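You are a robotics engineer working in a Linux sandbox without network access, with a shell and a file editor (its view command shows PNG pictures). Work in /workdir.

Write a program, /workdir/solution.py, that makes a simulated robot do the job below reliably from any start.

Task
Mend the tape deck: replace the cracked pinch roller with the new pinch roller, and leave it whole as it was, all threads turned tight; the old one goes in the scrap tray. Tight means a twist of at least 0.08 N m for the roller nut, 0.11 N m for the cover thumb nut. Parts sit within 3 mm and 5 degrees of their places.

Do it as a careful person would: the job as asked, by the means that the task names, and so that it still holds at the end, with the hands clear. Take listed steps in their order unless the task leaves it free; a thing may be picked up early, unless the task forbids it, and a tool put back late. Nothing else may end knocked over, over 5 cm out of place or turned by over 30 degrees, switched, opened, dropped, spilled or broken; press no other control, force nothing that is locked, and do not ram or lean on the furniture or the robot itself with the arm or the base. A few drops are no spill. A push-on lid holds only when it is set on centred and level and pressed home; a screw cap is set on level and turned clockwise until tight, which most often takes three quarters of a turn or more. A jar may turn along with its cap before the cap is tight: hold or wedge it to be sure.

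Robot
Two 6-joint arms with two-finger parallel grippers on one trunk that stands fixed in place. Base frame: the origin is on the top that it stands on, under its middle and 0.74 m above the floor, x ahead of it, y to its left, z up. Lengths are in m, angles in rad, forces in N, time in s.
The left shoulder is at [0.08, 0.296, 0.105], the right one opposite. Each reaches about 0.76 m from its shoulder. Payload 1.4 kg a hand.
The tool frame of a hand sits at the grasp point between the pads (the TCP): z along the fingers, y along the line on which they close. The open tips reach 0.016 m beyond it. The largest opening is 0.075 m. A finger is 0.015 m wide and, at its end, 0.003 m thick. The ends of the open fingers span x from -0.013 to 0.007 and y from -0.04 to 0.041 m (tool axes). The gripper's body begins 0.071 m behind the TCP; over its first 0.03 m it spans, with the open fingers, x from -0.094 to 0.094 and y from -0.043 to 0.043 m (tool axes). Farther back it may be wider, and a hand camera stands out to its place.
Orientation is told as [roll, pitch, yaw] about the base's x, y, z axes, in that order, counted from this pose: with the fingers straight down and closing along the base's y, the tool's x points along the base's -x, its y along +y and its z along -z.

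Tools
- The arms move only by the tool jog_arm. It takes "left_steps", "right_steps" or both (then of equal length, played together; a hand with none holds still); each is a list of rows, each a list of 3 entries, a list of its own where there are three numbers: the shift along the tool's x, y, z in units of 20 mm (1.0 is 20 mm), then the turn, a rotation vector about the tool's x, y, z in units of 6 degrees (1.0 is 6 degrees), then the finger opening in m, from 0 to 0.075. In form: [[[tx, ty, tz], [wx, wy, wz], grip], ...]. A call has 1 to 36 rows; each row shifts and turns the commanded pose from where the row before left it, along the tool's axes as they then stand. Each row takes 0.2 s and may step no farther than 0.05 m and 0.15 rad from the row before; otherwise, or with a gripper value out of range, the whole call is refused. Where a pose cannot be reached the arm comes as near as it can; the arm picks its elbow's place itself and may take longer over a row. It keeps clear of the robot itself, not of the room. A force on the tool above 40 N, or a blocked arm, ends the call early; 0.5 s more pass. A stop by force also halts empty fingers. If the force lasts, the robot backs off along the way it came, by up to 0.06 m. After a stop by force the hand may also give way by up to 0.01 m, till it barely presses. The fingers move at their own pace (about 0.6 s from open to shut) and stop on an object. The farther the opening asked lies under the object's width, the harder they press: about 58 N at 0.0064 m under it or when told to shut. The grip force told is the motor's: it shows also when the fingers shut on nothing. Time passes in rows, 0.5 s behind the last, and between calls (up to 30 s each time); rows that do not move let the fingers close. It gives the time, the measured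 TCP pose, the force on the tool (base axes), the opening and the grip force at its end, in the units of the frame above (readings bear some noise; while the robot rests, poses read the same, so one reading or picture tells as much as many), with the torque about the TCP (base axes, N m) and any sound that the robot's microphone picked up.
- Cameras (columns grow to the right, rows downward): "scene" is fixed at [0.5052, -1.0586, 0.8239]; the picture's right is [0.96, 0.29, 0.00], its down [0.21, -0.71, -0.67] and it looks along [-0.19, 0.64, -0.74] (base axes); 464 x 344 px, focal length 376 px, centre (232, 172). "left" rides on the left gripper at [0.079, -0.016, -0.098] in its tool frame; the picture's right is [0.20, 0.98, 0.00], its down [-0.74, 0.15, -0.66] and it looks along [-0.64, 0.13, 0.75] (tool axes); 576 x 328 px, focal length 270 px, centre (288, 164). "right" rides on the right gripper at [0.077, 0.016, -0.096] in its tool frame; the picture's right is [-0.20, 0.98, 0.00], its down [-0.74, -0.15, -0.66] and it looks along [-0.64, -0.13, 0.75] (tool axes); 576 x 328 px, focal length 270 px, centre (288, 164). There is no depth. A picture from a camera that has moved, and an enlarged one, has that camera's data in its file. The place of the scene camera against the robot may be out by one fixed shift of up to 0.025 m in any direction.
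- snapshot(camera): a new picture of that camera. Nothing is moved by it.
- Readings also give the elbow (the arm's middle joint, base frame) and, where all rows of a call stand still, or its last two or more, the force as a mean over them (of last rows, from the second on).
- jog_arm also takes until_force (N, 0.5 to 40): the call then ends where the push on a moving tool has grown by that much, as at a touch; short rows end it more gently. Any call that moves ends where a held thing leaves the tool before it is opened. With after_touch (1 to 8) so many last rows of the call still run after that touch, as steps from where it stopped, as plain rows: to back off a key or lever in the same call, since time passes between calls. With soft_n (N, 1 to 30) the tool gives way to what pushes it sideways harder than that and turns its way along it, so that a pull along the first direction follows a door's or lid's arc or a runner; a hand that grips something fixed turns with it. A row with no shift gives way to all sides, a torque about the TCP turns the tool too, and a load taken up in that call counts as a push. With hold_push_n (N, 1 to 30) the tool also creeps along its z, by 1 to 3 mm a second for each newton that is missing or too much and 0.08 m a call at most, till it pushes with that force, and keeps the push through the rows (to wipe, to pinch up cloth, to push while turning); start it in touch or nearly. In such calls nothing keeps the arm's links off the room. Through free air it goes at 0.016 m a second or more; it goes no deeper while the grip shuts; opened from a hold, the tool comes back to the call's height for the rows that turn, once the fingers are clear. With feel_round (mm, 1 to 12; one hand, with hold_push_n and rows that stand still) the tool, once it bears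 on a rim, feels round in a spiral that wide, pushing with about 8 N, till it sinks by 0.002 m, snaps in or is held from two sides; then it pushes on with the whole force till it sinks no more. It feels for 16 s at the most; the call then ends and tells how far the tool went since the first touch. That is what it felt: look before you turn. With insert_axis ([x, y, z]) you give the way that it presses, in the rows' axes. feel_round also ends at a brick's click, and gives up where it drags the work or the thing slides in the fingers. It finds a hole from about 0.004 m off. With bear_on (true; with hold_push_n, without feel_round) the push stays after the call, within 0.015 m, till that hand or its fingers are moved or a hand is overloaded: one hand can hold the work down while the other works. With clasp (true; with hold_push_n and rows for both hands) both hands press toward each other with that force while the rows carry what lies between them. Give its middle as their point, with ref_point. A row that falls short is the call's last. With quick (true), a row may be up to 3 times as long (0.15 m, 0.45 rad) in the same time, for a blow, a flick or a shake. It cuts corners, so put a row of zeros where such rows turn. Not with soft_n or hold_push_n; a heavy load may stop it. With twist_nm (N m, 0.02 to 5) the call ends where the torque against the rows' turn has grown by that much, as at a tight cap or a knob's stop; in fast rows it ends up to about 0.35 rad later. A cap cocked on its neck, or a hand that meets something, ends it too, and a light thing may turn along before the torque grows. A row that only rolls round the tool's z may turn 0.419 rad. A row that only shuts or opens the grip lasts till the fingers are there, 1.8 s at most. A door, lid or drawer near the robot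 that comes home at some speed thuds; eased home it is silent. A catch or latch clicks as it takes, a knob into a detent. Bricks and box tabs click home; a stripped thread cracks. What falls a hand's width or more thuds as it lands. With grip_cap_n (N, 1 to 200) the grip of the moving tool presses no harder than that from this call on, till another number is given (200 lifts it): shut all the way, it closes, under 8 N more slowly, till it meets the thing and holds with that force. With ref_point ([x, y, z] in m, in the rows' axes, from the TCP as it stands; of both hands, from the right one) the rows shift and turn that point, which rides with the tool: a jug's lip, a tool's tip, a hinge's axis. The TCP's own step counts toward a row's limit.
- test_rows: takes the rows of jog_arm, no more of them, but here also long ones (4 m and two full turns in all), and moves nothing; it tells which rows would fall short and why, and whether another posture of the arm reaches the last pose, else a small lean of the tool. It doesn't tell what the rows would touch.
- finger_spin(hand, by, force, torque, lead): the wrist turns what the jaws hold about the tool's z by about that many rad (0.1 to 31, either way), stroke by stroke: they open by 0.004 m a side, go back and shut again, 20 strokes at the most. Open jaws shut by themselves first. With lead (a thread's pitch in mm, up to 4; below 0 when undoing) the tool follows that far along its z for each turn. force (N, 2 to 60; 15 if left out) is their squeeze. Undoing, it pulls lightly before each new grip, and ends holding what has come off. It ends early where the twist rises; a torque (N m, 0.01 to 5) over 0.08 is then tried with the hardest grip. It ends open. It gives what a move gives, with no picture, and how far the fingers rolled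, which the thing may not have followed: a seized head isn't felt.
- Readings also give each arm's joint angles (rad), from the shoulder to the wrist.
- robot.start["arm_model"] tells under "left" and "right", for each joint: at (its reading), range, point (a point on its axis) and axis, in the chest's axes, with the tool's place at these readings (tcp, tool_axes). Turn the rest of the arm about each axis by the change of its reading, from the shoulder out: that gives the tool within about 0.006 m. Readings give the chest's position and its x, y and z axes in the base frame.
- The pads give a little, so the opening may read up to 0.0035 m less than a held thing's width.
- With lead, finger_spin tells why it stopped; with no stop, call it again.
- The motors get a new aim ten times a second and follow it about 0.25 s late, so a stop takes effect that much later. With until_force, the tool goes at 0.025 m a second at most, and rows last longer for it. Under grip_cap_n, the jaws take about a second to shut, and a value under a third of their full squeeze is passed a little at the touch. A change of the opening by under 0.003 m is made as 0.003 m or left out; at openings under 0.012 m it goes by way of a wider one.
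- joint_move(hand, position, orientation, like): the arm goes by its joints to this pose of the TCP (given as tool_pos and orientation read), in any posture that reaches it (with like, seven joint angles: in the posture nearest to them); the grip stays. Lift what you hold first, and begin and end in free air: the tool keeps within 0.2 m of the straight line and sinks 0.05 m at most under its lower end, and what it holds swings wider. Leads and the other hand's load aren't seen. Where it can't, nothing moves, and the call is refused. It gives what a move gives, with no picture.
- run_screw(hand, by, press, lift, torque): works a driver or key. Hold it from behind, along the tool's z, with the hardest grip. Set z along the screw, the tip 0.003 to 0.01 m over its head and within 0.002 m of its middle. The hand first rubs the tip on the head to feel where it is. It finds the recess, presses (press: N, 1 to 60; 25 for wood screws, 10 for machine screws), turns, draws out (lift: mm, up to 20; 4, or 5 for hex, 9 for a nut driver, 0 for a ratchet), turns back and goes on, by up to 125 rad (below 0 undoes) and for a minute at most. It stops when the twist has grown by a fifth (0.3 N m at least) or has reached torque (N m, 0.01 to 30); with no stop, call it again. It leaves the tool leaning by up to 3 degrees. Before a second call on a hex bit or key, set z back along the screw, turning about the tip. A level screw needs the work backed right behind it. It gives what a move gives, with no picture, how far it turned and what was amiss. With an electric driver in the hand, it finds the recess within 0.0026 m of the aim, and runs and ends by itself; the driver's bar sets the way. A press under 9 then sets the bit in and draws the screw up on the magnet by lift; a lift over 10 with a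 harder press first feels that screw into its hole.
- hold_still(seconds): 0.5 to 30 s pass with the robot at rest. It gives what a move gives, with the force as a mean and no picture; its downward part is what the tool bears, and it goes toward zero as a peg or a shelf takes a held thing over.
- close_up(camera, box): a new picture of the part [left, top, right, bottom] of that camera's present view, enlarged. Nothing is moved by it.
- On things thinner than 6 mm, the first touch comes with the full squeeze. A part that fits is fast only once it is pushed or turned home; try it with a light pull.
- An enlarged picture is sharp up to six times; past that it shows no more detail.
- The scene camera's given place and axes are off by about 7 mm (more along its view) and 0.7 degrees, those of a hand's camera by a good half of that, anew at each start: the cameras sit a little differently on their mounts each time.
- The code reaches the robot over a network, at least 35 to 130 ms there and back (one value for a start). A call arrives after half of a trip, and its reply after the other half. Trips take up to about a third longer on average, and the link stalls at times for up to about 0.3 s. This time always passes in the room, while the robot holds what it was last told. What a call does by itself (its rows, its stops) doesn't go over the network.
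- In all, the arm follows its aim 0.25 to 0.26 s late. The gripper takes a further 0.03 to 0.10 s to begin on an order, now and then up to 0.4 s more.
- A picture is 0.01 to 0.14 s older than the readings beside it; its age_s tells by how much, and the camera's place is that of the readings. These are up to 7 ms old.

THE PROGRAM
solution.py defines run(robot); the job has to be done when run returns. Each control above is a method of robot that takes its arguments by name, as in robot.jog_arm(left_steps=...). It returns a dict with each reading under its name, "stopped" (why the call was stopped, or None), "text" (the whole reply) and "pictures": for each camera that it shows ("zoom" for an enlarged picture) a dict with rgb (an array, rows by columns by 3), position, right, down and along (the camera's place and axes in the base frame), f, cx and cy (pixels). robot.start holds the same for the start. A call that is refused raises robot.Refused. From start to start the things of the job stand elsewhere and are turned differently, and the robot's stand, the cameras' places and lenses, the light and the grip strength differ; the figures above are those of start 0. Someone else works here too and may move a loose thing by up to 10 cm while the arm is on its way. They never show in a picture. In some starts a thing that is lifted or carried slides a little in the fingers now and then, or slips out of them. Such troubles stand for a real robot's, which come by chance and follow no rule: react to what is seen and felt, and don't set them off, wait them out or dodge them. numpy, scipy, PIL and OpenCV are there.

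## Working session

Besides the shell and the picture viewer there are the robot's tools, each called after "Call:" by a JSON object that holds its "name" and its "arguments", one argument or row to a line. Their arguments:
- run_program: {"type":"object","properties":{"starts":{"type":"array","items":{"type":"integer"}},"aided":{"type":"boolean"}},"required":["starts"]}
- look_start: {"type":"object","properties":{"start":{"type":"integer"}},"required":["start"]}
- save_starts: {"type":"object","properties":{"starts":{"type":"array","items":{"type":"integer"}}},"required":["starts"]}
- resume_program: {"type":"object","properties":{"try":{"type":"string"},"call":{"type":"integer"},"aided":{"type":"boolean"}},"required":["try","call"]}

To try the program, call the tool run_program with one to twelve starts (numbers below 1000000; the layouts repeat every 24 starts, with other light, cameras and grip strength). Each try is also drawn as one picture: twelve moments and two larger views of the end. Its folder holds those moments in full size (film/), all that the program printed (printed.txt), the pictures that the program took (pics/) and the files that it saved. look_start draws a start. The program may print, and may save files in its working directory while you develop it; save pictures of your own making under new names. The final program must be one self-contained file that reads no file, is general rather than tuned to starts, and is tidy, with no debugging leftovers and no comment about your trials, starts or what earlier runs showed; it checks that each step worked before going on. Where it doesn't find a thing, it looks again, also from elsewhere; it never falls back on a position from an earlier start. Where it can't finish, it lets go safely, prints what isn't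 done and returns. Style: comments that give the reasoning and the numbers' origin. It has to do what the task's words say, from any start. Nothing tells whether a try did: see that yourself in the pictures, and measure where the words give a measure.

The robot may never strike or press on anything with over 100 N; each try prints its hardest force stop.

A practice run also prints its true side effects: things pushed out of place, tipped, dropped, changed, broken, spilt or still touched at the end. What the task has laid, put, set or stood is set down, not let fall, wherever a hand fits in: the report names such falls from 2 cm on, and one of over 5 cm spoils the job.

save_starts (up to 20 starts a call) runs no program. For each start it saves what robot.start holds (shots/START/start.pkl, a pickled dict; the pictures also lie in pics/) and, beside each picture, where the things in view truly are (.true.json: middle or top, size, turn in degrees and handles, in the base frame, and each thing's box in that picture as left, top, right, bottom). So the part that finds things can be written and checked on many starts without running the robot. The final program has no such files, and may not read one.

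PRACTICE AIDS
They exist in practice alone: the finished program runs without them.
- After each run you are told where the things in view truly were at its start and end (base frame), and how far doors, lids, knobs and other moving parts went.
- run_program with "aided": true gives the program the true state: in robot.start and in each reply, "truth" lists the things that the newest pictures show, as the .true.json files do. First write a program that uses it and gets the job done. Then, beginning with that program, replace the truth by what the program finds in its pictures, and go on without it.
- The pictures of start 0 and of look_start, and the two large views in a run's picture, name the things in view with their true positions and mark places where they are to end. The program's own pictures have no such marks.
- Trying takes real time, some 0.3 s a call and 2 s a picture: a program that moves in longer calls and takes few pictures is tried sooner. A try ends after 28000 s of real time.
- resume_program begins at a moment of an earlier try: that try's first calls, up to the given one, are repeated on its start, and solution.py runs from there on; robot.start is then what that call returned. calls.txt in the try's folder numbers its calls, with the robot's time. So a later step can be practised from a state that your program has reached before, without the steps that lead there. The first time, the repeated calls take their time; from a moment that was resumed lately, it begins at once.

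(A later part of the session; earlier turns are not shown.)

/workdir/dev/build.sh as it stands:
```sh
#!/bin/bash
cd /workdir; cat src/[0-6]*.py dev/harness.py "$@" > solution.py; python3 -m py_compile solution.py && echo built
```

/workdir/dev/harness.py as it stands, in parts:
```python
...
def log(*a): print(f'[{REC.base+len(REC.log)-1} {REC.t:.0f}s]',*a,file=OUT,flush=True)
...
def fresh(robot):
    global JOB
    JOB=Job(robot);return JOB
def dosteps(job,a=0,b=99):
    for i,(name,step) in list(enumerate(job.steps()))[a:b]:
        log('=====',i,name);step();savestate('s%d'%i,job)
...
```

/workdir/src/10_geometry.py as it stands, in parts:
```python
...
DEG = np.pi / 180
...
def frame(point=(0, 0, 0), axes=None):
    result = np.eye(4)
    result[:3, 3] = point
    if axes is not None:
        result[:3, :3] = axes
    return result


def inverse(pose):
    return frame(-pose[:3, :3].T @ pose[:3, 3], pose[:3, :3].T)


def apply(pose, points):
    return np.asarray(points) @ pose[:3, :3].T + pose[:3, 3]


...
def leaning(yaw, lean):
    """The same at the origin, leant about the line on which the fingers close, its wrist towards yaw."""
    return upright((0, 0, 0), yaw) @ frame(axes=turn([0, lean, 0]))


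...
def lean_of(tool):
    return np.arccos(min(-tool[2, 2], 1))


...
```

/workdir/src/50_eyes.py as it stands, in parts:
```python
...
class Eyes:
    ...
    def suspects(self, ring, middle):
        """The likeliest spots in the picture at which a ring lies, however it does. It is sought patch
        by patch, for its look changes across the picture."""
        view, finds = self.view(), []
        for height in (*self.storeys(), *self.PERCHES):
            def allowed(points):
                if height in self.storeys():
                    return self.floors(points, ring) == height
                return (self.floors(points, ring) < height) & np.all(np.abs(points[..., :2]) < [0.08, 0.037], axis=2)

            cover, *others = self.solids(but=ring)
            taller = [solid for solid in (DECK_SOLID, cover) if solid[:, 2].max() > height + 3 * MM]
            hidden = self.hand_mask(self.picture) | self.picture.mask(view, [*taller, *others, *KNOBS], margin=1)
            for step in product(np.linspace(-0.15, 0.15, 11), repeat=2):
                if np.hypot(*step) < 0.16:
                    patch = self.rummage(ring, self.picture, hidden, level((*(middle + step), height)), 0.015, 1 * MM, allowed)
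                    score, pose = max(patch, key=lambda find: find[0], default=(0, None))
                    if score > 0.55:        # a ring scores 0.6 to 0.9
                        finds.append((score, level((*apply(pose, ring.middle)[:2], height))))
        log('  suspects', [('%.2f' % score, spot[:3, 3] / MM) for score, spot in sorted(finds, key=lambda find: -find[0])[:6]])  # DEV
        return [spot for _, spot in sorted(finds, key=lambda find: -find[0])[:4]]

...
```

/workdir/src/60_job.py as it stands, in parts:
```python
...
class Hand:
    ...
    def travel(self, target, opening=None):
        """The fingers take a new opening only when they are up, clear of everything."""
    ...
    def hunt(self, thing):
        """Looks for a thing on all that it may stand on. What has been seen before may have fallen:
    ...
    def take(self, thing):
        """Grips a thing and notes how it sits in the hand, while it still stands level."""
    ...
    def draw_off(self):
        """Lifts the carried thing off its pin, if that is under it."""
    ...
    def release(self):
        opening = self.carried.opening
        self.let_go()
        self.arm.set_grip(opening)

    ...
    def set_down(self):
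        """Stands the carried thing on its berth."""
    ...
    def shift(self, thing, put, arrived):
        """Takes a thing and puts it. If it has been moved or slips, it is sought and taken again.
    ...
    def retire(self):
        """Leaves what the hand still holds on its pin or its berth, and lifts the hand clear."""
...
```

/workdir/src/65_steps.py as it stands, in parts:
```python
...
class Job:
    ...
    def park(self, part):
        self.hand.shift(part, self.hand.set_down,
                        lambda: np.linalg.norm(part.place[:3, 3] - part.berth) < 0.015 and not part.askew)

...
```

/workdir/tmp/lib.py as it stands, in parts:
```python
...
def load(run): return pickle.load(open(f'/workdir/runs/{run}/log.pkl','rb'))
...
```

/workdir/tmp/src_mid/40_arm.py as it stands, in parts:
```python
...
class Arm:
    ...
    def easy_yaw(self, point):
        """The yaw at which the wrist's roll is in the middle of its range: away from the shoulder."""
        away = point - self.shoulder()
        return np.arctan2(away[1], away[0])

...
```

```bash
cd /workdir; sed -i 's/if score > 0.55:        # a ring scores 0.6 to 0.9/if score > 0.5:     # a ring that shows well scores 0.6 to 0.9/' src/50_eyes.py
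cat > dev/droplib.py <<'EOF'
KEYS={'left thumb nut':'thumb nut','right thumb nut':'thumb nut','roller nut':'roller nut','spacer':'washer','new roller':'new pinch','cracked roller':'cracked','head cover':'head cover'}
def lies(robot,job,thing):
    r=robot.hold_still(seconds=1.5)
    return [(t['name'][:12],(apply(inverse(job.hand.arm.deck),t['centre'])*1e3).round().tolist(),t['tilt']) for t in r.get('truth',[]) if 'centre' in t and KEYS[thing.name] in t['name']]
def drop(robot,job,thing,rng,where=None,lean=None):
    H=job.hand;arm=H.arm
    H.shift(thing,lambda:(_ for _ in ()).throw(StopIteration),lambda:False) if False else None
    if thing.place is None: H.hunt(thing)
    H.take(thing);H.draw_off()
    if lean_of(inverse(thing.held))>8*DEG:
        H.set_down();H.take(thing)
    if where is None:
        a=rng.uniform(0,1);where=thing.home[:2]*a+thing.berth[:2]*(1-a)+rng.normal(0,.012,2)
    z=H.TRAVEL if thing is not job.cover else .168
    yaw=arm.easy_yaw(np.r_[where,0])+rng.choice([-80,80])*DEG if thing is not job.cover else rng.uniform(0,90)*DEG
    if lean is None: lean=rng.choice([0,rng.uniform(-45,45)],p=[.3,.7])*DEG if thing is not job.cover else 0
    H.travel(frame(np.r_[where,z])@leaning(yaw,lean))
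    H.release()
    log('DROP',thing.name,'at',np.array(where)*1e3,'lean %.0f'%(lean/DEG),'LIES',lies(robot,job,thing))
def trial(robot,job,thing,rng,**k):
    t=robot.t
    try:
        drop(robot,job,thing,rng,**k)
        job.hand.hunt(thing);job.park(thing)
        log('RECOVERED',thing.name,'%.0fs'%(robot.t-t),lies(robot,job,thing));return True
    except Failure:
        log('FAILED',thing.name,traceback.format_exc()[-500:],lies(robot,job,thing))
        with suppress(Failure): job.hand.retire()
        return False
EOF
cat > dev/e19.py <<'EOF'
def main(robot):
    job=fresh(robot);rng=np.random.default_rng(int(robot.start['pictures']['scene']['rgb'].astype(int).sum()))
    try:
        dosteps(job,0,3)
        for k in range(5):
            if not trial(robot,job,job.left_nut,rng,where=np.array([rng.uniform(-.1,.1),rng.uniform(.05,.1)]) if k%2 else None): break
    finally: job.hand.retire()
EOF
dev/build.sh dev/droplib.py dev/e19.py; python3 - <<'EOF'
import json,glob
d=json.load(open(sorted(glob.glob('/workdir/shots/0/pics/*scene*.true.json'))[0]))
d=d if isinstance(d,list) else d.get('things',d)
print([t['name'] for t in d])
EOF
grep -h LIES runs/027_start80/trace.txt | head -3
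```

```text
built
['new pinch roller', 'head cover', 'cover thumb nut', 'cover thumb nut', 'deck scrap', 'tape deck', 'scrap tray', 'leaflet']
[248 525s] LIES [('nylon spacer', [-5.0, -37.0, 78.0], 90)]
```

```bash
cd /workdir; python3 - <<'EOF'
import pickle
L=pickle.load(open('runs/027_start80/log.pkl','rb'))
print({t['name'] for n,k,r in L for t in r.get('truth',[])})
EOF
sed -i "s/'spacer':'washer'/'spacer':'spacer'/; /StopIteration/d" dev/droplib.py; dev/build.sh dev/droplib.py dev/e19.py
```

```text
{'scrap tray', 'head cover', 'deck scrap', 'new pinch roller', 'tape deck', 'roller nut', 'cover thumb nut', 'nylon spacer', 'cracked pinch roller', 'leaflet'}
built
```

Call:
{"name": "run_program", "arguments": {
  "starts": [0,1,2,3],
  "aided": true
}}

```text
start 0: the program ran to its end; ended at 717 s after 381 calls; force stops 0; side effects: none; picture: runs/028_start0/film.png
truly, at the start (base frame, m): new pinch roller middle [0.117, -0.137, 0.007], turned -136.0 degrees; head cover middle [0.298, -0.38, 0.089], turned -45.0 degrees; cover thumb nut middle [0.249, -0.331, 0.116], turned -45.0 degrees; cover thumb nut middle [0.348, -0.43, 0.116], turned -77.0 degrees; deck scrap top [0.442, -0.64, 0.004], turned -82.0 degrees; tape deck middle [0.361, -0.318, 0.062], turned -45.0 degrees; scrap tray middle [0.442, -0.64, 0.013], turned -82.0 degrees; leaflet middle [0.55, -0.099, 0.133], turned -43.0 degrees
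truly, at the end (base frame, m): new pinch roller middle [0.117, -0.137, 0.007], turned -136.0 degrees; head cover middle [0.298, -0.38, 0.09], turned -45.0 degrees; cover thumb nut middle [0.386, -0.416, 0.079], turned -71.0 degrees; cover thumb nut middle [0.348, -0.43, 0.116], turned -77.0 degrees; deck scrap top [0.442, -0.64, 0.004], turned -82.0 degrees; tape deck middle [0.361, -0.318, 0.062], turned -45.0 degrees; leaflet middle [0.55, -0.099, 0.133], turned -43.0 degrees

start 1: the program ran to its end; ended at 2516 s after 1185 calls; force stops 0; side effects: none; picture: runs/028_start1/film.png
truly, at the start (base frame, m): new pinch roller middle [0.157, -0.18, 0.007], turned -26.0 degrees; head cover middle [0.298, -0.38, 0.09], turned -45.0 degrees; cover thumb nut middle [0.249, -0.331, 0.116], turned -45.0 degrees; cover thumb nut middle [0.348, -0.43, 0.116], turned -45.0 degrees; deck scrap top [0.493, -0.567, 0.004], turned -54.0 degrees; tape deck middle [0.361, -0.318, 0.062], turned -45.0 degrees; scrap tray middle [0.493, -0.567, 0.013], turned -54.0 degrees
truly, at the end (base frame, m): new pinch roller middle [0.157, -0.18, 0.007], turned -26.0 degrees; head cover middle [0.298, -0.38, 0.09], turned -45.0 degrees; cover thumb nut middle [0.278, -0.305, 0.077], turned -105.0 degrees; cover thumb nut middle [0.348, -0.43, 0.116], turned -45.0 degrees; deck scrap top [0.493, -0.567, 0.004], turned -54.0 degrees; tape deck middle [0.361, -0.318, 0.062], turned -45.0 degrees; leaflet middle [0.633, -0.158, 0.133], turned -51.0 degrees

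start 2: the program ran to its end; ended at 786 s after 420 calls; force stops 0; side effects: none; picture: runs/028_start2/film.png
truly, at the start (base frame, m): new pinch roller middle [0.159, -0.162, 0.007], turned -79.0 degrees; head cover middle [0.298, -0.381, 0.09], turned -45.0 degrees; cover thumb nut middle [0.249, -0.331, 0.116], turned -45.0 degrees; cover thumb nut middle [0.348, -0.43, 0.117], turned -29.0 degrees; deck scrap top [0.488, -0.604, 0.004], turned -54.0 degrees; tape deck middle [0.361, -0.318, 0.062], turned -45.0 degrees; scrap tray middle [0.488, -0.604, 0.013], turned -54.0 degrees; leaflet middle [0.557, -0.086, 0.133], turned -52.0 degrees
truly, at the end (base frame, m): new pinch roller middle [0.159, -0.162, 0.007], turned -79.0 degrees; deck scrap top [0.488, -0.604, 0.004], turned -54.0 degrees; scrap tray middle [0.488, -0.604, 0.013], turned -54.0 degrees; tape deck middle [0.361, -0.318, 0.062], turned -45.0 degrees; leaflet middle [0.557, -0.086, 0.133], turned -52.0 degrees

start 3: the program ran to its end; ended at 677 s after 575 calls; force stops 0; side effects: none; picture: runs/028_start3/film.png
truly, at the start (base frame, m): new pinch roller middle [0.228, -0.086, 0.007], turned -89.0 degrees; head cover middle [0.297, -0.382, 0.09], turned -46.0 degrees; cover thumb nut middle [0.248, -0.332, 0.116], turned -46.0 degrees; cover thumb nut middle [0.346, -0.432, 0.117], turned 15.0 degrees; deck scrap top [0.586, -0.521, 0.004], turned -68.0 degrees; tape deck middle [0.36, -0.321, 0.062], turned -46.0 degrees; scrap tray middle [0.586, -0.521, 0.013], turned -68.0 degrees
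truly, at the end (base frame, m): new pinch roller middle [0.228, -0.086, 0.007], turned -89.0 degrees; head cover middle [0.297, -0.383, 0.09], turned -46.0 degrees; cover thumb nut middle [0.297, -0.29, 0.075], turned -177.0 degrees; cover thumb nut middle [0.346, -0.432, 0.117], turned 15.0 degrees; deck scrap top [0.586, -0.521, 0.004], turned -68.0 degrees; tape deck middle [0.36, -0.321, 0.062], turned -46.0 degrees; leaflet middle [0.652, -0.186, 0.133], turned -40.0 degrees; scrap tray middle [0.586, -0.521, 0.013], turned -68.0 degrees
```

```bash
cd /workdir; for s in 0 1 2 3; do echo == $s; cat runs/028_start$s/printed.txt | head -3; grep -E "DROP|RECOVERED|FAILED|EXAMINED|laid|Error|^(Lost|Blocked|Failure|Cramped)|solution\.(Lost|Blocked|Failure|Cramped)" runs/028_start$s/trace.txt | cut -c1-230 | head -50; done
```

```text
== 0
[105 189s] DROP left thumb nut at [-81.9  52.8] lean -27 LIES [('cover thumb ', [-33.0, 52.0, 74.0], 180), ('cover thumb ', [76.0, 3.0, 115.0], 0)]
[126 232s]   EXAMINED left thumb nut askew [-39.8  48.2  73.9] tilt 179
[145 252s] laid err [-0.7 -0.7  0.3] yaw -44.0 tilt [ 0.1 -0.7] F -0.7 -0.8 3.8 M 0.02 0.01 -0.01 w 21.9 21.5 slant -180 lean -0
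[151 258s]   EXAMINED left thumb nut askew [ -0.   -0.4 117.3] tilt 179
[167 276s] laid err [0.6 2.  0.4] yaw -44.7 tilt [-30.5 -32.9] F 0.2 -0.2 1.8 M -0.01 0.01 -0.02 w 21.3 21.1 slant 139 lean -45
[173 282s]   EXAMINED left thumb nut askew [  3.5   4.2 121.4] tilt 93
[190 296s] laid err [1.1 1.3 0.1] yaw -43.7 tilt [-0.7 -2.2] F 0.0 -0.1 1.7 M 0.0 0.04 0.0 w 22.4 23.0 slant 92 lean -2
[196 301s]   EXAMINED left thumb nut askew [  1.1   1.3 122. ] tilt 91
[214 319s] laid err [ 0.2 -0.7 -2.4] yaw -43.4 tilt [-31.5 -32.3] F 0.4 0.0 0.2 M -0.01 -0.02 0.01 w 22.1 22.0 slant 52 lean -45
[220 325s]   EXAMINED left thumb nut stands [ -1.3  -2.1 120.5] tilt 2
[246 348s] RECOVERED left thumb nut 172s [('cover thumb ', [-60.0, 65.0, 73.0], 0), ('cover thumb ', [74.0, 1.0, 114.0], 0)]
[262 362s] DROP left thumb nut at [41.6 60.7] lean 40 LIES [('cover thumb ', [91.0, 38.0, 77.0], 90), ('cover thumb ', [74.0, 1.0, 114.0], 0)]
[379 714s] FAILED left thumb nut Traceback (most recent call last):
== 1
[98 206s]   EXAMINED left thumb nut stands [-69.6  88.1  78.7] tilt 9
[141 250s] DROP left thumb nut at [-72.5  28.8] lean 36 LIES [('cover thumb ', [-77.0, 30.0, 78.0], 36), ('cover thumb ', [61.0, -10.0, 117.0], 0)]
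[1183 2513s] FAILED left thumb nut ng)
== 2
[103 191s] DROP left thumb nut at [-57.   37.1] lean 21 LIES [('cover thumb ', [-45.0, 68.0, 73.0], 180), ('cover thumb ', [70.0, 12.0, 115.0], 0)]
[122 220s]   EXAMINED left thumb nut askew [-44.7  58.3  74.2] tilt 179
[141 248s] laid err [ 0.5 -1.   0.7] yaw -44.7 tilt [ 0.2 -0.7] F -1.0 -1.2 3.6 M -0.02 0.01 -0.02 w 21.3 23.5 slant -180 lean -0
[147 254s]   EXAMINED left thumb nut askew [  1.4  -0.7 117.7] tilt 178
[164 271s] laid err [ 0.3  0.6 -0.9] yaw -45.2 tilt [-31.4 -32.6] F -0.6 -0.2 -0.5 M 0.01 -0.02 -0.02 w 22.0 21.5 slant 144 lean -45
[170 277s]   EXAMINED left thumb nut askew [  1.4   1.2 122. ] tilt 91
[188 294s] laid err [ 1.  -0.1 -1.5] yaw -44.3 tilt [-31.7 -32.1] F 1.0 0.9 2.9 M 0.01 -0.01 -0.03 w 23.2 22.5 slant 54 lean -45
[194 300s]   EXAMINED left thumb nut stands [  0.3  -2.7 120.6] tilt 1
[219 322s] RECOVERED left thumb nut 144s [('cover thumb ', [-66.0, 72.0, 73.0], 0), ('cover thumb ', [69.0, 10.0, 115.0], 0)]
[236 338s] DROP left thumb nut at [-16.8  87.9] lean 0 LIES [('cover thumb ', [-19.0, 96.0, 73.0], 0), ('cover thumb ', [69.0, 10.0, 115.0], 0)]
[254 374s]   EXAMINED left thumb nut stands [-17.9  87.6  78.2] tilt 1
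[280 397s] RECOVERED left thumb nut 72s [('cover thumb ', [-68.0, 71.0, 73.0], 0), ('cover thumb ', [69.0, 10.0, 115.0], 0)]
[296 411s] DROP left thumb nut at [-53.5  52.6] lean 15 LIES [('cover thumb ', [-50.0, 41.0, 77.0], 90), ('cover thumb ', [69.0, 10.0, 115.0], 0)]
[418 783s] FAILED left thumb nut Traceback (most recent call last):
== 3
[100 186s] DROP left thumb nut at [-56.2  13.4] lean 42 LIES [('cover thumb ', [-65.0, 21.0, 117.0], 1), ('cover thumb ', [68.0, -3.0, 118.0], 0)]
[135 213s] RECOVERED left thumb nut 40s [('cover thumb ', [-68.0, 62.0, 76.0], 0), ('cover thumb ', [68.0, -3.0, 118.0], 0)]
[152 229s] DROP left thumb nut at [94.6 88.1] lean -27 LIES [('cover thumb ', [110.0, 63.0, 80.0], 90), ('cover thumb ', [68.0, -3.0, 118.0], 0)]
[164 246s]   EXAMINED left thumb nut askew [113.6  66.2  80.1] tilt 90
[180 264s] laid err [ 0.7 -0.3  0. ] yaw -43.4 tilt [-0.4 -0.9] F 0.2 0.5 4.8 M -0.01 -0.01 -0.01 w 23.0 21.9 slant 91 lean -1
[186 271s]   EXAMINED left thumb nut askew [  1.5  -0.7 122. ] tilt 91
[202 286s] laid err [ 0.5 -0.4 -2.1] yaw -43.1 tilt [-30.9 -32.9] F 0.9 0.9 1.5 M 0.0 -0.01 0.0 w 23.0 21.8 slant 55 lean -45
[208 292s]   EXAMINED left thumb nut stands [  0.5  -3.  120.8] tilt 1
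[233 312s] RECOVERED left thumb nut 97s [('cover thumb ', [-66.0, 60.0, 76.0], 0), ('cover thumb ', [68.0, -4.0, 118.0], 0)]
[249 327s] DROP left thumb nut at [-71.6  69.3] lean -7 LIES [('cover thumb ', [-40.0, 40.0, 76.0], 180), ('cover thumb ', [67.0, -4.0, 118.0], 0)]
[268 372s]   EXAMINED left thumb nut askew [-38.   43.6  74.1] tilt 179
[285 392s] laid err [-0.   0.6  0.5] yaw -43.1 tilt [ 0.4 -0.4] F -0.6 0.8 3.2 M 0.02 0.01 0.03 w 21.8 20.9 slant 180 lean 0
[291 397s]   EXAMINED left thumb nut askew [ -0.2   1.1 117.4] tilt 180
[310 416s] laid err [-0.8  1.4 -2. ] yaw -73.6 tilt [43.8 13.2] F 0.3 0.5 1.0 M 0.01 0.0 0.01 w 21.8 20.5 slant -141 lean 45
[316 422s]   EXAMINED left thumb nut askew [ -1.7   0.7 121.6] tilt 91
[338 448s] laid err [ 1.3  0.  -0.2] yaw -43.2 tilt [-31.1 -33.1] F 0.7 0.7 1.6 M -0.01 0.01 0.0 w 22.2 22.7 slant 52 lean -45
[344 454s]   EXAMINED left thumb nut askew [  3.8  -3.5 120.7] tilt 1
[361 470s] laid err [-0.  -0.6  0.2] yaw -43.3 tilt [ 0.4 -0.5] F 0.5 -0.3 2.5 M 0.02 0.01 -0.03 w 21.8 21.5 slant -0 lean 0
[367 475s]   EXAMINED left thumb nut stands [  0.1  -0.3 120.7] tilt 3
[391 496s] RECOVERED left thumb nut 182s [('cover thumb ', [-67.0, 59.0, 75.0], 0), ('cover thumb ', [68.0, -3.0, 117.0], 0)]
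[410 512s] DROP left thumb nut at [-86.5  57.7] lean -40 LIES [('cover thumb ', [-126.0, 91.0, 75.0], 180), ('cover thumb ', [68.0, -3.0, 117.0], 0)]
[423 529s]   EXAMINED left thumb nut askew [-123.5   94.5   74.2] tilt 180
[440 547s] laid err [-0.4 -0.2  2.3] yaw -43.4 tilt [-0.4 -1.4] F -0.7 0.0 3.7 M -0.01 0.04 -0.01 w 21.8 20.6 slant -179 lean -1
[446 553s]   EXAMINED left thumb nut askew [  0.4  -0.1 117.9] tilt 178
[463 571s] laid err [ 0.1 -0.3 -1.9] yaw 116.5 tilt [-38.7 -21.5] F -0.3 0.3 0.4 M 0.04 0.01 0.0 w 21.8 21.9 slant -140 lean 45
[469 576s]   EXAMINED left thumb nut askew [  0.2   1.3 122.9] tilt 90
[487 594s] laid err [0.3 0.8 0.1] yaw 116.5 tilt [-39.6 -21. ] F 1.0 0.4 0.4 M 0.03 -0.06 0.01 w 23.0 22.8 slant -52 lean 45
[493 600s]   EXAMINED left thumb nut stands [ -0.7   0.4 120. ] tilt 2
[517 621s] RECOVERED left thumb nut 123s [('cover thumb ', [-68.0, 59.0, 74.0], 0), ('cover thumb ', [68.0, -3.0, 116.0], 0)]
[535 636s] DROP left thumb nut at [-54.6   0.7] lean 15 LIES [('cover thumb ', [-52.0, -18.0, 115.0], 0), ('cover thumb ', [68.0, -3.0, 116.0], 0)]
[547 652s]   EXAMINED left thumb nut stands [-50.1 -14.4 118.7] tilt 2
[574 675s] RECOVERED left thumb nut 52s [('cover thumb ', [-67.0, 62.0, 74.0], 0), ('cover thumb ', [68.0, -3.0, 116.0], 0)]
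```

```bash
cd /workdir; for s in 0 2; do echo == $s; awk '/DROP/{n++} n>='$((s==0?2:3))'' runs/028_start$s/trace.txt | grep -vE "search|  look" | sed 's/array//g' | cut -c1-200 | grep -vE "suspects \[\]" | awk '!/fit left/ || $7>0.55' | head -40; done
```

```text
== 0
[262 362s] DROP left thumb nut at [41.6 60.7] lean 40 LIES [('cover thumb ', [91.0, 38.0, 77.0], 90), ('cover thumb ', [74.0, 1.0, 114.0], 0)]
[262 362s] HUNT left thumb nut
[350 646s]   suspects [('0.70', ([-301.3,   44.2,    0. ])), ('0.62', ([-304.3,   42.2,    0. ]))]
[365 685s]   suspects [('0.67', ([-298.3,   43.5,    0. ])), ('0.51', ([-292.3,   41.5,    0. ]))]
[371 695s]   suspects [('0.79', ([-298.7,   45.5,    0. ])), ('0.51', ([-292.7,   47.5,    0. ]))]
[377 704s]   suspects [('0.76', ([-301.7,   44.4,    0. ]))]
[379 714s] FAILED left thumb nut Traceback (most recent call last):
  File "solution.py", line 1872, in trial
    job.hand.hunt(thing);job.park(thing)
    ~~~~~~~~~~~~~^^^^^^^
  File "solution.py", line 1309, in hunt
    raise Failure(f'the {thing.name} was not found')
<run_path>.Failure: the left thumb nut was not found
 [('cover thumb ', [91.0, 38.0, 77.0], 90), ('cover thumb ', [74.0, 1.0, 114.0], 0)]
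== 2
[296 411s] DROP left thumb nut at [-53.5  52.6] lean 15 LIES [('cover thumb ', [-50.0, 41.0, 77.0], 90), ('cover thumb ', [69.0, 10.0, 115.0], 0)]
[296 411s] HUNT left thumb nut
[336 528s]   suspects [('0.79', ([-253.8,   55.7,    0. ])), ('0.69', ([-252.8,   55.7,    0. ]))]
[369 629s]   suspects [('0.67', ([-253.9,   56. ,    0. ])), ('0.55', ([-256.9,   58. ,    0. ])), ('0.51', ([-251.9,   61. ,    0. ]))]
[392 704s]   suspects [('0.74', ([-253.9,   57.7,    0. ])), ('0.65', ([-254.9,   61.7,    0. ]))]
[401 732s]   suspects [('0.74', ([-254.5,   58. ,    0. ])), ('0.62', ([-257.5,   56. ,    0. ]))]
[410 758s]   suspects [('0.71', ([-254.7,   57.9,    0. ])), ('0.59', ([-253.7,   55.9,    0. ])), ('0.55', ([-255.7,   61.9,    0. ])), ('0.50', ([-253.7,   61.9,    0. ]))]
[418 783s] FAILED left thumb nut Traceback (most recent call last):
  File "solution.py", line 1872, in trial
    job.hand.hunt(thing);job.park(thing)
    ~~~~~~~~~~~~~^^^^^^^
  File "solution.py", line 1309, in hunt
    raise Failure(f'the {thing.name} was not found')
<run_path>.Failure: the left thumb nut was not found
 [('cover thumb ', [-50.0, 41.0, 77.0], 90), ('cover thumb ', [69.0, 10.0, 115.0], 0)]
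```

```bash
cd /workdir; grep -vE "search|  look" runs/028_start1/trace.txt | sed 's/array//g' | awk '/turned/{next} {print}' | awk '/DROP/{n++} n>=1' | cut -c1-200 | head -70; grep -E "HUNT|Lost|Blocked" runs/028_start1/trace.txt | cut -c1-150 | head -20
```

```text
[141 250s] DROP left thumb nut at [-72.5  28.8] lean 36 LIES [('cover thumb ', [-77.0, 30.0, 78.0], 36), ('cover thumb ', [61.0, -10.0, 117.0], 0)]
[141 250s] HUNT left thumb nut
[144 253s]   fit left thumb nut 0.28 22/78 [-69.9   0.5 108.7] d [-0.2  0.1 -1.3] [-0. -0. -0.] 
[144 253s]   fit left thumb nut 0.12 9/78 [-69.7   0.3 112.1] d [-0.  -0.1 -1.6] [ 0. -0.  0.] 
[144 253s]   fit left thumb nut 0.10 8/78 [-69.7   0.5 119.3] d [0.  0.1 2. ] [-0.  0. -0.] 
[144 253s]   fit left thumb nut 0.10 8/78 [-69.7   0.4 119.5] d [ 0.  -0.  -1.5] [-0.  0. -0.] 
[145 253s]   fit left thumb nut 0.35 26/78 [-83.4   0.3 129. ] d [-0.8  0.7  0.6] [ 0.2  0.  -2.9] tilt 90
[145 253s]   fit left thumb nut 0.36 26/78 [-66.5  -0.1 127.8] d [ 0.1  0.2 -0.6] [-0.3 -0.4 -7.2] tilt 90
[145 253s]   fit left thumb nut 0.35 26/78 [-83.7  -1.5 131.7] d [-0.5  1.5 -0.3] [-6.4  0.3 -3.1] tilt 90
[145 253s]   fit left thumb nut 0.34 25/78 [-67.7  -2.  131.3] d [-0.5  0.9 -0.7] [-5.6  0.2 -3.1] tilt 90
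[145 253s]   fit left thumb nut 0.32 24/78 [-81.3   3.6 125.8] d [1.3 1.3 1.1] [ -0.   -0.2 -11.3] tilt 90
[145 253s]   fit left thumb nut 0.31 23/78 [-65.9   1.2 125.4] d [ 0.8 -1.1  0.8] [-0.  -0.5 -9. ] tilt 91
[145 253s]   fit left thumb nut 0.31 23/78 [-59.2  -4.6 133.1] d [0.3 1.  1.1] [-1.3 -4.7  2.4] tilt 95
[145 253s]   fit left thumb nut 0.32 24/78 [-74.8  -1.3 132.1] d [0.2 0.1 0.1] [-1.3 -4.8  2.4] tilt 85
[145 253s]   fit left thumb nut 0.31 39/78 [-60.    0.5 128.5] d [ 1.1 -1.8  0.1] [-1.8  7.3 -7.9] tilt 83
[145 253s]   fit left thumb nut 0.27 20/78 [-64.8  -1.6 128.2] d [-0.5  0.9 -0.1] [-0.3 -1.3 -3.1] tilt 91
[145 253s]   fit left thumb nut 0.31 23/78 [-81.3   2.4 128.3] d [-1.5  0.6 -0. ] [-0.2 -0.9  2.2] tilt 89
[145 253s]   fit left thumb nut 0.27 20/78 [-81.6   4.5 124. ] d [0.5 0.1 3. ] [ 3.2 -0.6 -8.7] tilt 90
[145 253s]   fit left thumb nut 0.28 21/78 [-65.4   2.5 123.1] d [ 0.8 -1.9  2.1] [  1.8  -0.6 -10.4] tilt 90
[149 256s]   fit left thumb nut 0.12 9/78 [-241.3   42.1    0.2] d [0.1 0.1 0.2] [-0. -0. -0.] 
[149 256s]   suspects [('0.68', ([-243.6,   42.9,    0. ])), ('0.50', ([-75.6,   3.9, 111. ]))]
[150 256s]   fit left thumb nut 0.43 54/78 [-244.7   53.6   10.8] d [ 0.4  0.3 -0.2] [-1.9 -1.4  0. ] tilt 88
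[150 256s]   fit left thumb nut 0.38 47/78 [-252.8   40.4   10.6] d [ 0.1  0.3 -0.4] [ 0.9 -4.6 -5.1] tilt 85
[150 256s]   fit left thumb nut 0.43 54/78 [-244.4   53.3   11.8] d [1.8 1.8 0.8] [ -0.    0.1 -14.1] tilt 90
[150 256s]   fit left thumb nut 0.41 51/78 [-253.    40.8   10.3] d [-0.5 -1.9 -0.7] [-1.4 -4.5  8.6] tilt 85
[150 256s]   fit left thumb nut 0.31 39/78 [-243.6   46.7    0.5] d [-0.3 -0.7  0.5] [-4.2 -2.2  0.7] tilt 5
[150 256s]   fit left thumb nut 0.26 33/78 [-250.7   44.5   11.6] d [1.6 0.5 0.6] [-0.  -0.  -1.9] tilt 90
[150 256s]   fit left thumb nut 0.27 44/78 [-241.3   46.2   11.2] d [0.1 0.8 0.2] [ 0.4 -3.2 -1.4] tilt 93
[151 256s]   fit left thumb nut 0.43 31/78 [-84.8   6.1 122.3] d [0.1 0.3 0.3] [-0.  -0.7  1.3] tilt 89
[151 256s]   fit left thumb nut 0.43 31/78 [-68.8   6.4 122.6] d [0.1 0.6 0.6] [-0.  -0.7  1.3] tilt 91
[151 256s]   fit left thumb nut 0.27 45/78 [-72.8  -5.5 121.6] d [ 0.3  0.4 -0.4] [ 1.3  0.1 -1.1] tilt 89
[151 256s]   fit left thumb nut 0.24 17/78 [-87.4   7.8 122.8] d [0.6 0.2 0.8] [ 3.2 -5.5 -6.5] tilt 84
[151 256s]   fit left thumb nut 0.24 17/78 [-73.   15.5 122.1] d [ 1.1 -0.1  0.1] [ 3.2 -5.5 -6.5] tilt 96
[151 256s]   fit left thumb nut 0.19 31/78 [-73.9  -4.8 121.5] d [ 0.8 -0.2 -0.5] [ 0.9 -0.2  4.8] tilt 89
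[151 256s]   fit left thumb nut 0.28 20/78 [-87.1   3.5 122.7] d [0.6 0.3 0.7] [-0.1  0.2  0.7] tilt 90
[154 267s]   suspects []
[158 280s]   fit left thumb nut 0.40 31/78 [-69.4  40.6  68.5] d [-0.4  1.8  0. ] [-0. -0.  0.] 
[158 280s]   suspects [('0.57', ([-65.1,  42.6,  68.5]))]
[159 280s]   fit left thumb nut 0.37 46/78 [-67.5  38.5  70.5] d [ 1.5 -1.3  2. ] [-7.5 -8.7 -0.1] tilt 11
[159 280s]   fit left thumb nut 0.30 50/78 [-64.5  42.7  80.6] d [ 0.3  0.8 -0.9] [-3.2 -2.3 -0.2] tilt 176
[159 280s]   fit left thumb nut 0.49 61/78 [-62.6  44.5  80.6] d [-2.1  0.8  1.1] [-7.7  5.8  7.5] tilt 81
[159 280s]   fit left thumb nut 0.34 42/78 [-65.2  39.1  78.9] d [-0.5 -0.7 -0.6] [-0.3  7.3 -0.2] tilt 83
[159 280s]   fit left thumb nut 0.42 70/78 [-81.5  39.1  81.3] d [-0.8 -0.6  1.8] [-0.1  2.5  0. ] tilt 92
[159 280s]   fit left thumb nut 0.30 49/78 [-76.5  41.9  80.3] d [-1.3 -0.5  0.8] [4.8 7.2 1.4] tilt 98
[159 280s]   fit left thumb nut 0.48 60/78 [-62.7  44.7  80.7] d [-0.9 -1.2  1.2] [-3.8  7.2 -7.3] tilt 82
[163 293s]   suspects []
[166 304s]   suspects []
[170 318s]   fit left thumb nut 0.24 19/78 [-64.3  41.7  68.5] d [ 0.7 -0.1 -0. ] [0. 0. 0.] 
[170 318s]   suspects [('0.51', ([-69.1,  42.7,  68.5])), ('0.51', ([-70.1,  45.7,  68.5]))]
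[171 318s]   fit left thumb nut 0.47 58/78 [-69.8  43.2  67.7] d [ 0.5  0.7 -0.8] [ 2.6 -0.3  1.5] tilt 3
[171 318s]   fit left thumb nut 0.34 42/78 [-62.3  38.1  78.7] d [-0.5  0.1 -0.8] [-2.2  9.7 -2.7] tilt 83
[171 318s]   fit left thumb nut 0.40 66/78 [-68.8  41.3  80.1] d [ 0.5 -0.6 -1.4] [ 7.8 -0.8 -1.5] tilt 172
[171 318s]   fit left thumb nut 0.35 58/78 [-75.4  44.7  78. ] d [ 0.3 -0.7 -1.5] [3.  4.9 2.5] tilt 96
[171 318s]   fit left thumb nut 0.41 68/78 [-77.4  49.5  81. ] d [-0.9  0.4  1.5] [-4.4 -7.3  1. ] tilt 82
[171 318s]   fit left thumb nut 0.33 41/78 [-63.7  36.8  78.7] d [ 1.5 -1.1 -0.8] [-3.5 -3.1 -0.5] tilt 95
[171 318s]   fit left thumb nut 0.33 41/78 [-66.5  36.2  81.7] d [-1.2  0.7  2.2] [ 1.9  1.3 -2.6] tilt 88
[172 318s]   fit left thumb nut 0.45 56/78 [-69.9  43.1  67.7] d [-0.1  0.8 -0.8] [ 2.2 -0.1  0.4] tilt 2
[172 318s]   fit left thumb nut 0.27 34/78 [-62.4  38.1  78.9] d [-0.6  0.4 -0.6] [-1.7  9.  -2.4] tilt 83
[172 318s]   fit left thumb nut 0.40 65/78 [-69.   41.7  80.8] d [ 0.3 -0.1 -0.7] [ 5.6  2.5 -3.6] tilt 174
[172 318s]   fit left thumb nut 0.39 64/78 [-75.5  45.6  79. ] d [ 0.1  0.4 -0.5] [ 9.8  1.2 -0.7] tilt 96
[172 318s]   fit left thumb nut 0.39 49/78 [-63.9  37.2  79.2] d [ 1.3 -0.5 -0.3] [-1.1 -6.4  0.7] tilt 95
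[172 318s]   fit left thumb nut 0.34 43/78 [-65.9  35.8  80.7] d [-0.7  0.5  1.2] [ 2.4  1.4 -0.9] tilt 87
[172 318s]   fit left thumb nut 0.39 65/78 [-77.5  49.5  81.3] d [-1.   0.5  1.8] [-4.6 -7.2  1.1] tilt 82
[176 332s]   fit left thumb nut 0.12 9/78 [-242.3   43.1    0.1] d [0.2 0.4 0.1] [ 0.  0. -0.] 
[177 332s]   fit left thumb nut 0.60 47/78 [-182.2   39.1   68.5] d [-1.6 -0.6  0. ] [-0.  0. -0.] 
[178 332s]   fit left thumb nut 0.29 36/78 [-179.4   38.9   71.5] d [ 3.  -0.   2.9] [ 0.6 -1.4 -0.4] tilt 2
[178 332s]   fit left thumb nut 0.35 57/78 [-182.    39.    81.8] d [0.4 0.1 0.2] [  1.8 -12.2   0.2] tilt 168
[178 332s]   fit left thumb nut 0.35 44/78 [-195.5   39.8   78.7] d [ 1.7 -1.3 -0.8] [-3.5 -6.7  3.9] tilt 83
[178 332s]   fit left thumb nut 0.41 51/78 [-194.5   38.6   80.1] d [3.2 1.7 0.5] [ 0.4 -6.8 -7.8] tilt 83
[178 332s]   fit left thumb nut 0.24 40/78 [-183.    39.5   79.3] d [-0.6 -0.1 -0.3] [ 5.4 -0.9  4.4] tilt 89
    raise Lost(f'the {thing.name} is lost')
<run_path>.Lost: the left thumb nut is lost
[80 174s] HUNT left thumb nut
[141 250s] HUNT left thumb nut
    raise Lost(f'the {thing.name} is lost')
<run_path>.Lost: the left thumb nut is lost
[185 339s] HUNT left thumb nut
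    raise Lost(f'the {thing.name} is lost')
<run_path>.Lost: the left thumb nut is lost
[251 497s] HUNT left thumb nut
    raise Lost(f'the {thing.name} is lost')
<run_path>.Lost: the left thumb nut is lost
[317 634s] HUNT left thumb nut
    raise Lost(f'the {thing.name} is lost')
<run_path>.Lost: the left thumb nut is lost
[386 774s] HUNT left thumb nut
    raise Lost(f'the {thing.name} is lost')
<run_path>.Lost: the left thumb nut is lost
[454 920s] HUNT left thumb nut
    raise Lost(f'the {thing.name} is lost')
```

```bash
cd /workdir; cat tmp/pic.py; python3 - <<'EOF'
import pickle
for s,a in ((0,262),(2,296),(1,141)):
    L=pickle.load(open(f'runs/028_start{s}/log.pkl','rb'))
    print(s,[i for i in range(a,a+60) if L[i][0]=='snapshot'])
EOF
```

```text
"""pic.py run out cols scale call call ... : tiles the pictures of these calls (gamma lifted)"""
exec(open('/workdir/tmp/lib.py').read())
L=load(sys.argv[1]);cols=int(sys.argv[3]);fx=float(sys.argv[4]);ims=[]
for a in sys.argv[5:]:
    i=int(a)
    while not L[i][2].get('pictures') or L[i][0]=='jog_arm': i-=1
    rgb=list(L[i][2]['pictures'].values())[0]['rgb']
    im=cv2.resize((255*(rgb[...,::-1]/255)**.7).astype(np.uint8),(int(576*fx),int(328*fx)),interpolation=cv2.INTER_CUBIC)
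    cv2.putText(im,str(i),(5,18),0,.6,(0,255,0),2);ims.append(im)
while len(ims)%cols: ims.append(0*ims[0])
cv2.imwrite(sys.argv[2],np.vstack([np.hstack(ims[i:i+cols]) for i in range(0,len(ims),cols)]))
0 [264, 269, 272, 275, 279, 283, 286, 290, 294, 297, 301, 305, 308, 311, 316, 319]
2 [298, 303, 306, 310, 313, 316, 322, 325, 329, 332, 335, 341, 344, 348, 351, 355]
1 [143, 148, 154, 157, 163, 166, 169, 175, 185, 188, 193, 199]
```

```bash
cd /workdir; python3 tmp/pic.py 028_start0 tmp/a1.png 3 0.9 269 272 275 279 283 286; python3 tmp/pic.py 028_start2 tmp/a2.png 3 0.9 303 306 310 313 316 322; python3 tmp/pic.py 028_start1 tmp/a3.png 3 0.9 157 159 171; python3 -c "
import cv2,numpy as np
cv2.imwrite('tmp/a.png',np.vstack([cv2.imread(f'tmp/a{i}.png') for i in (1,2,3)]))"
```

```text
(no output)
```

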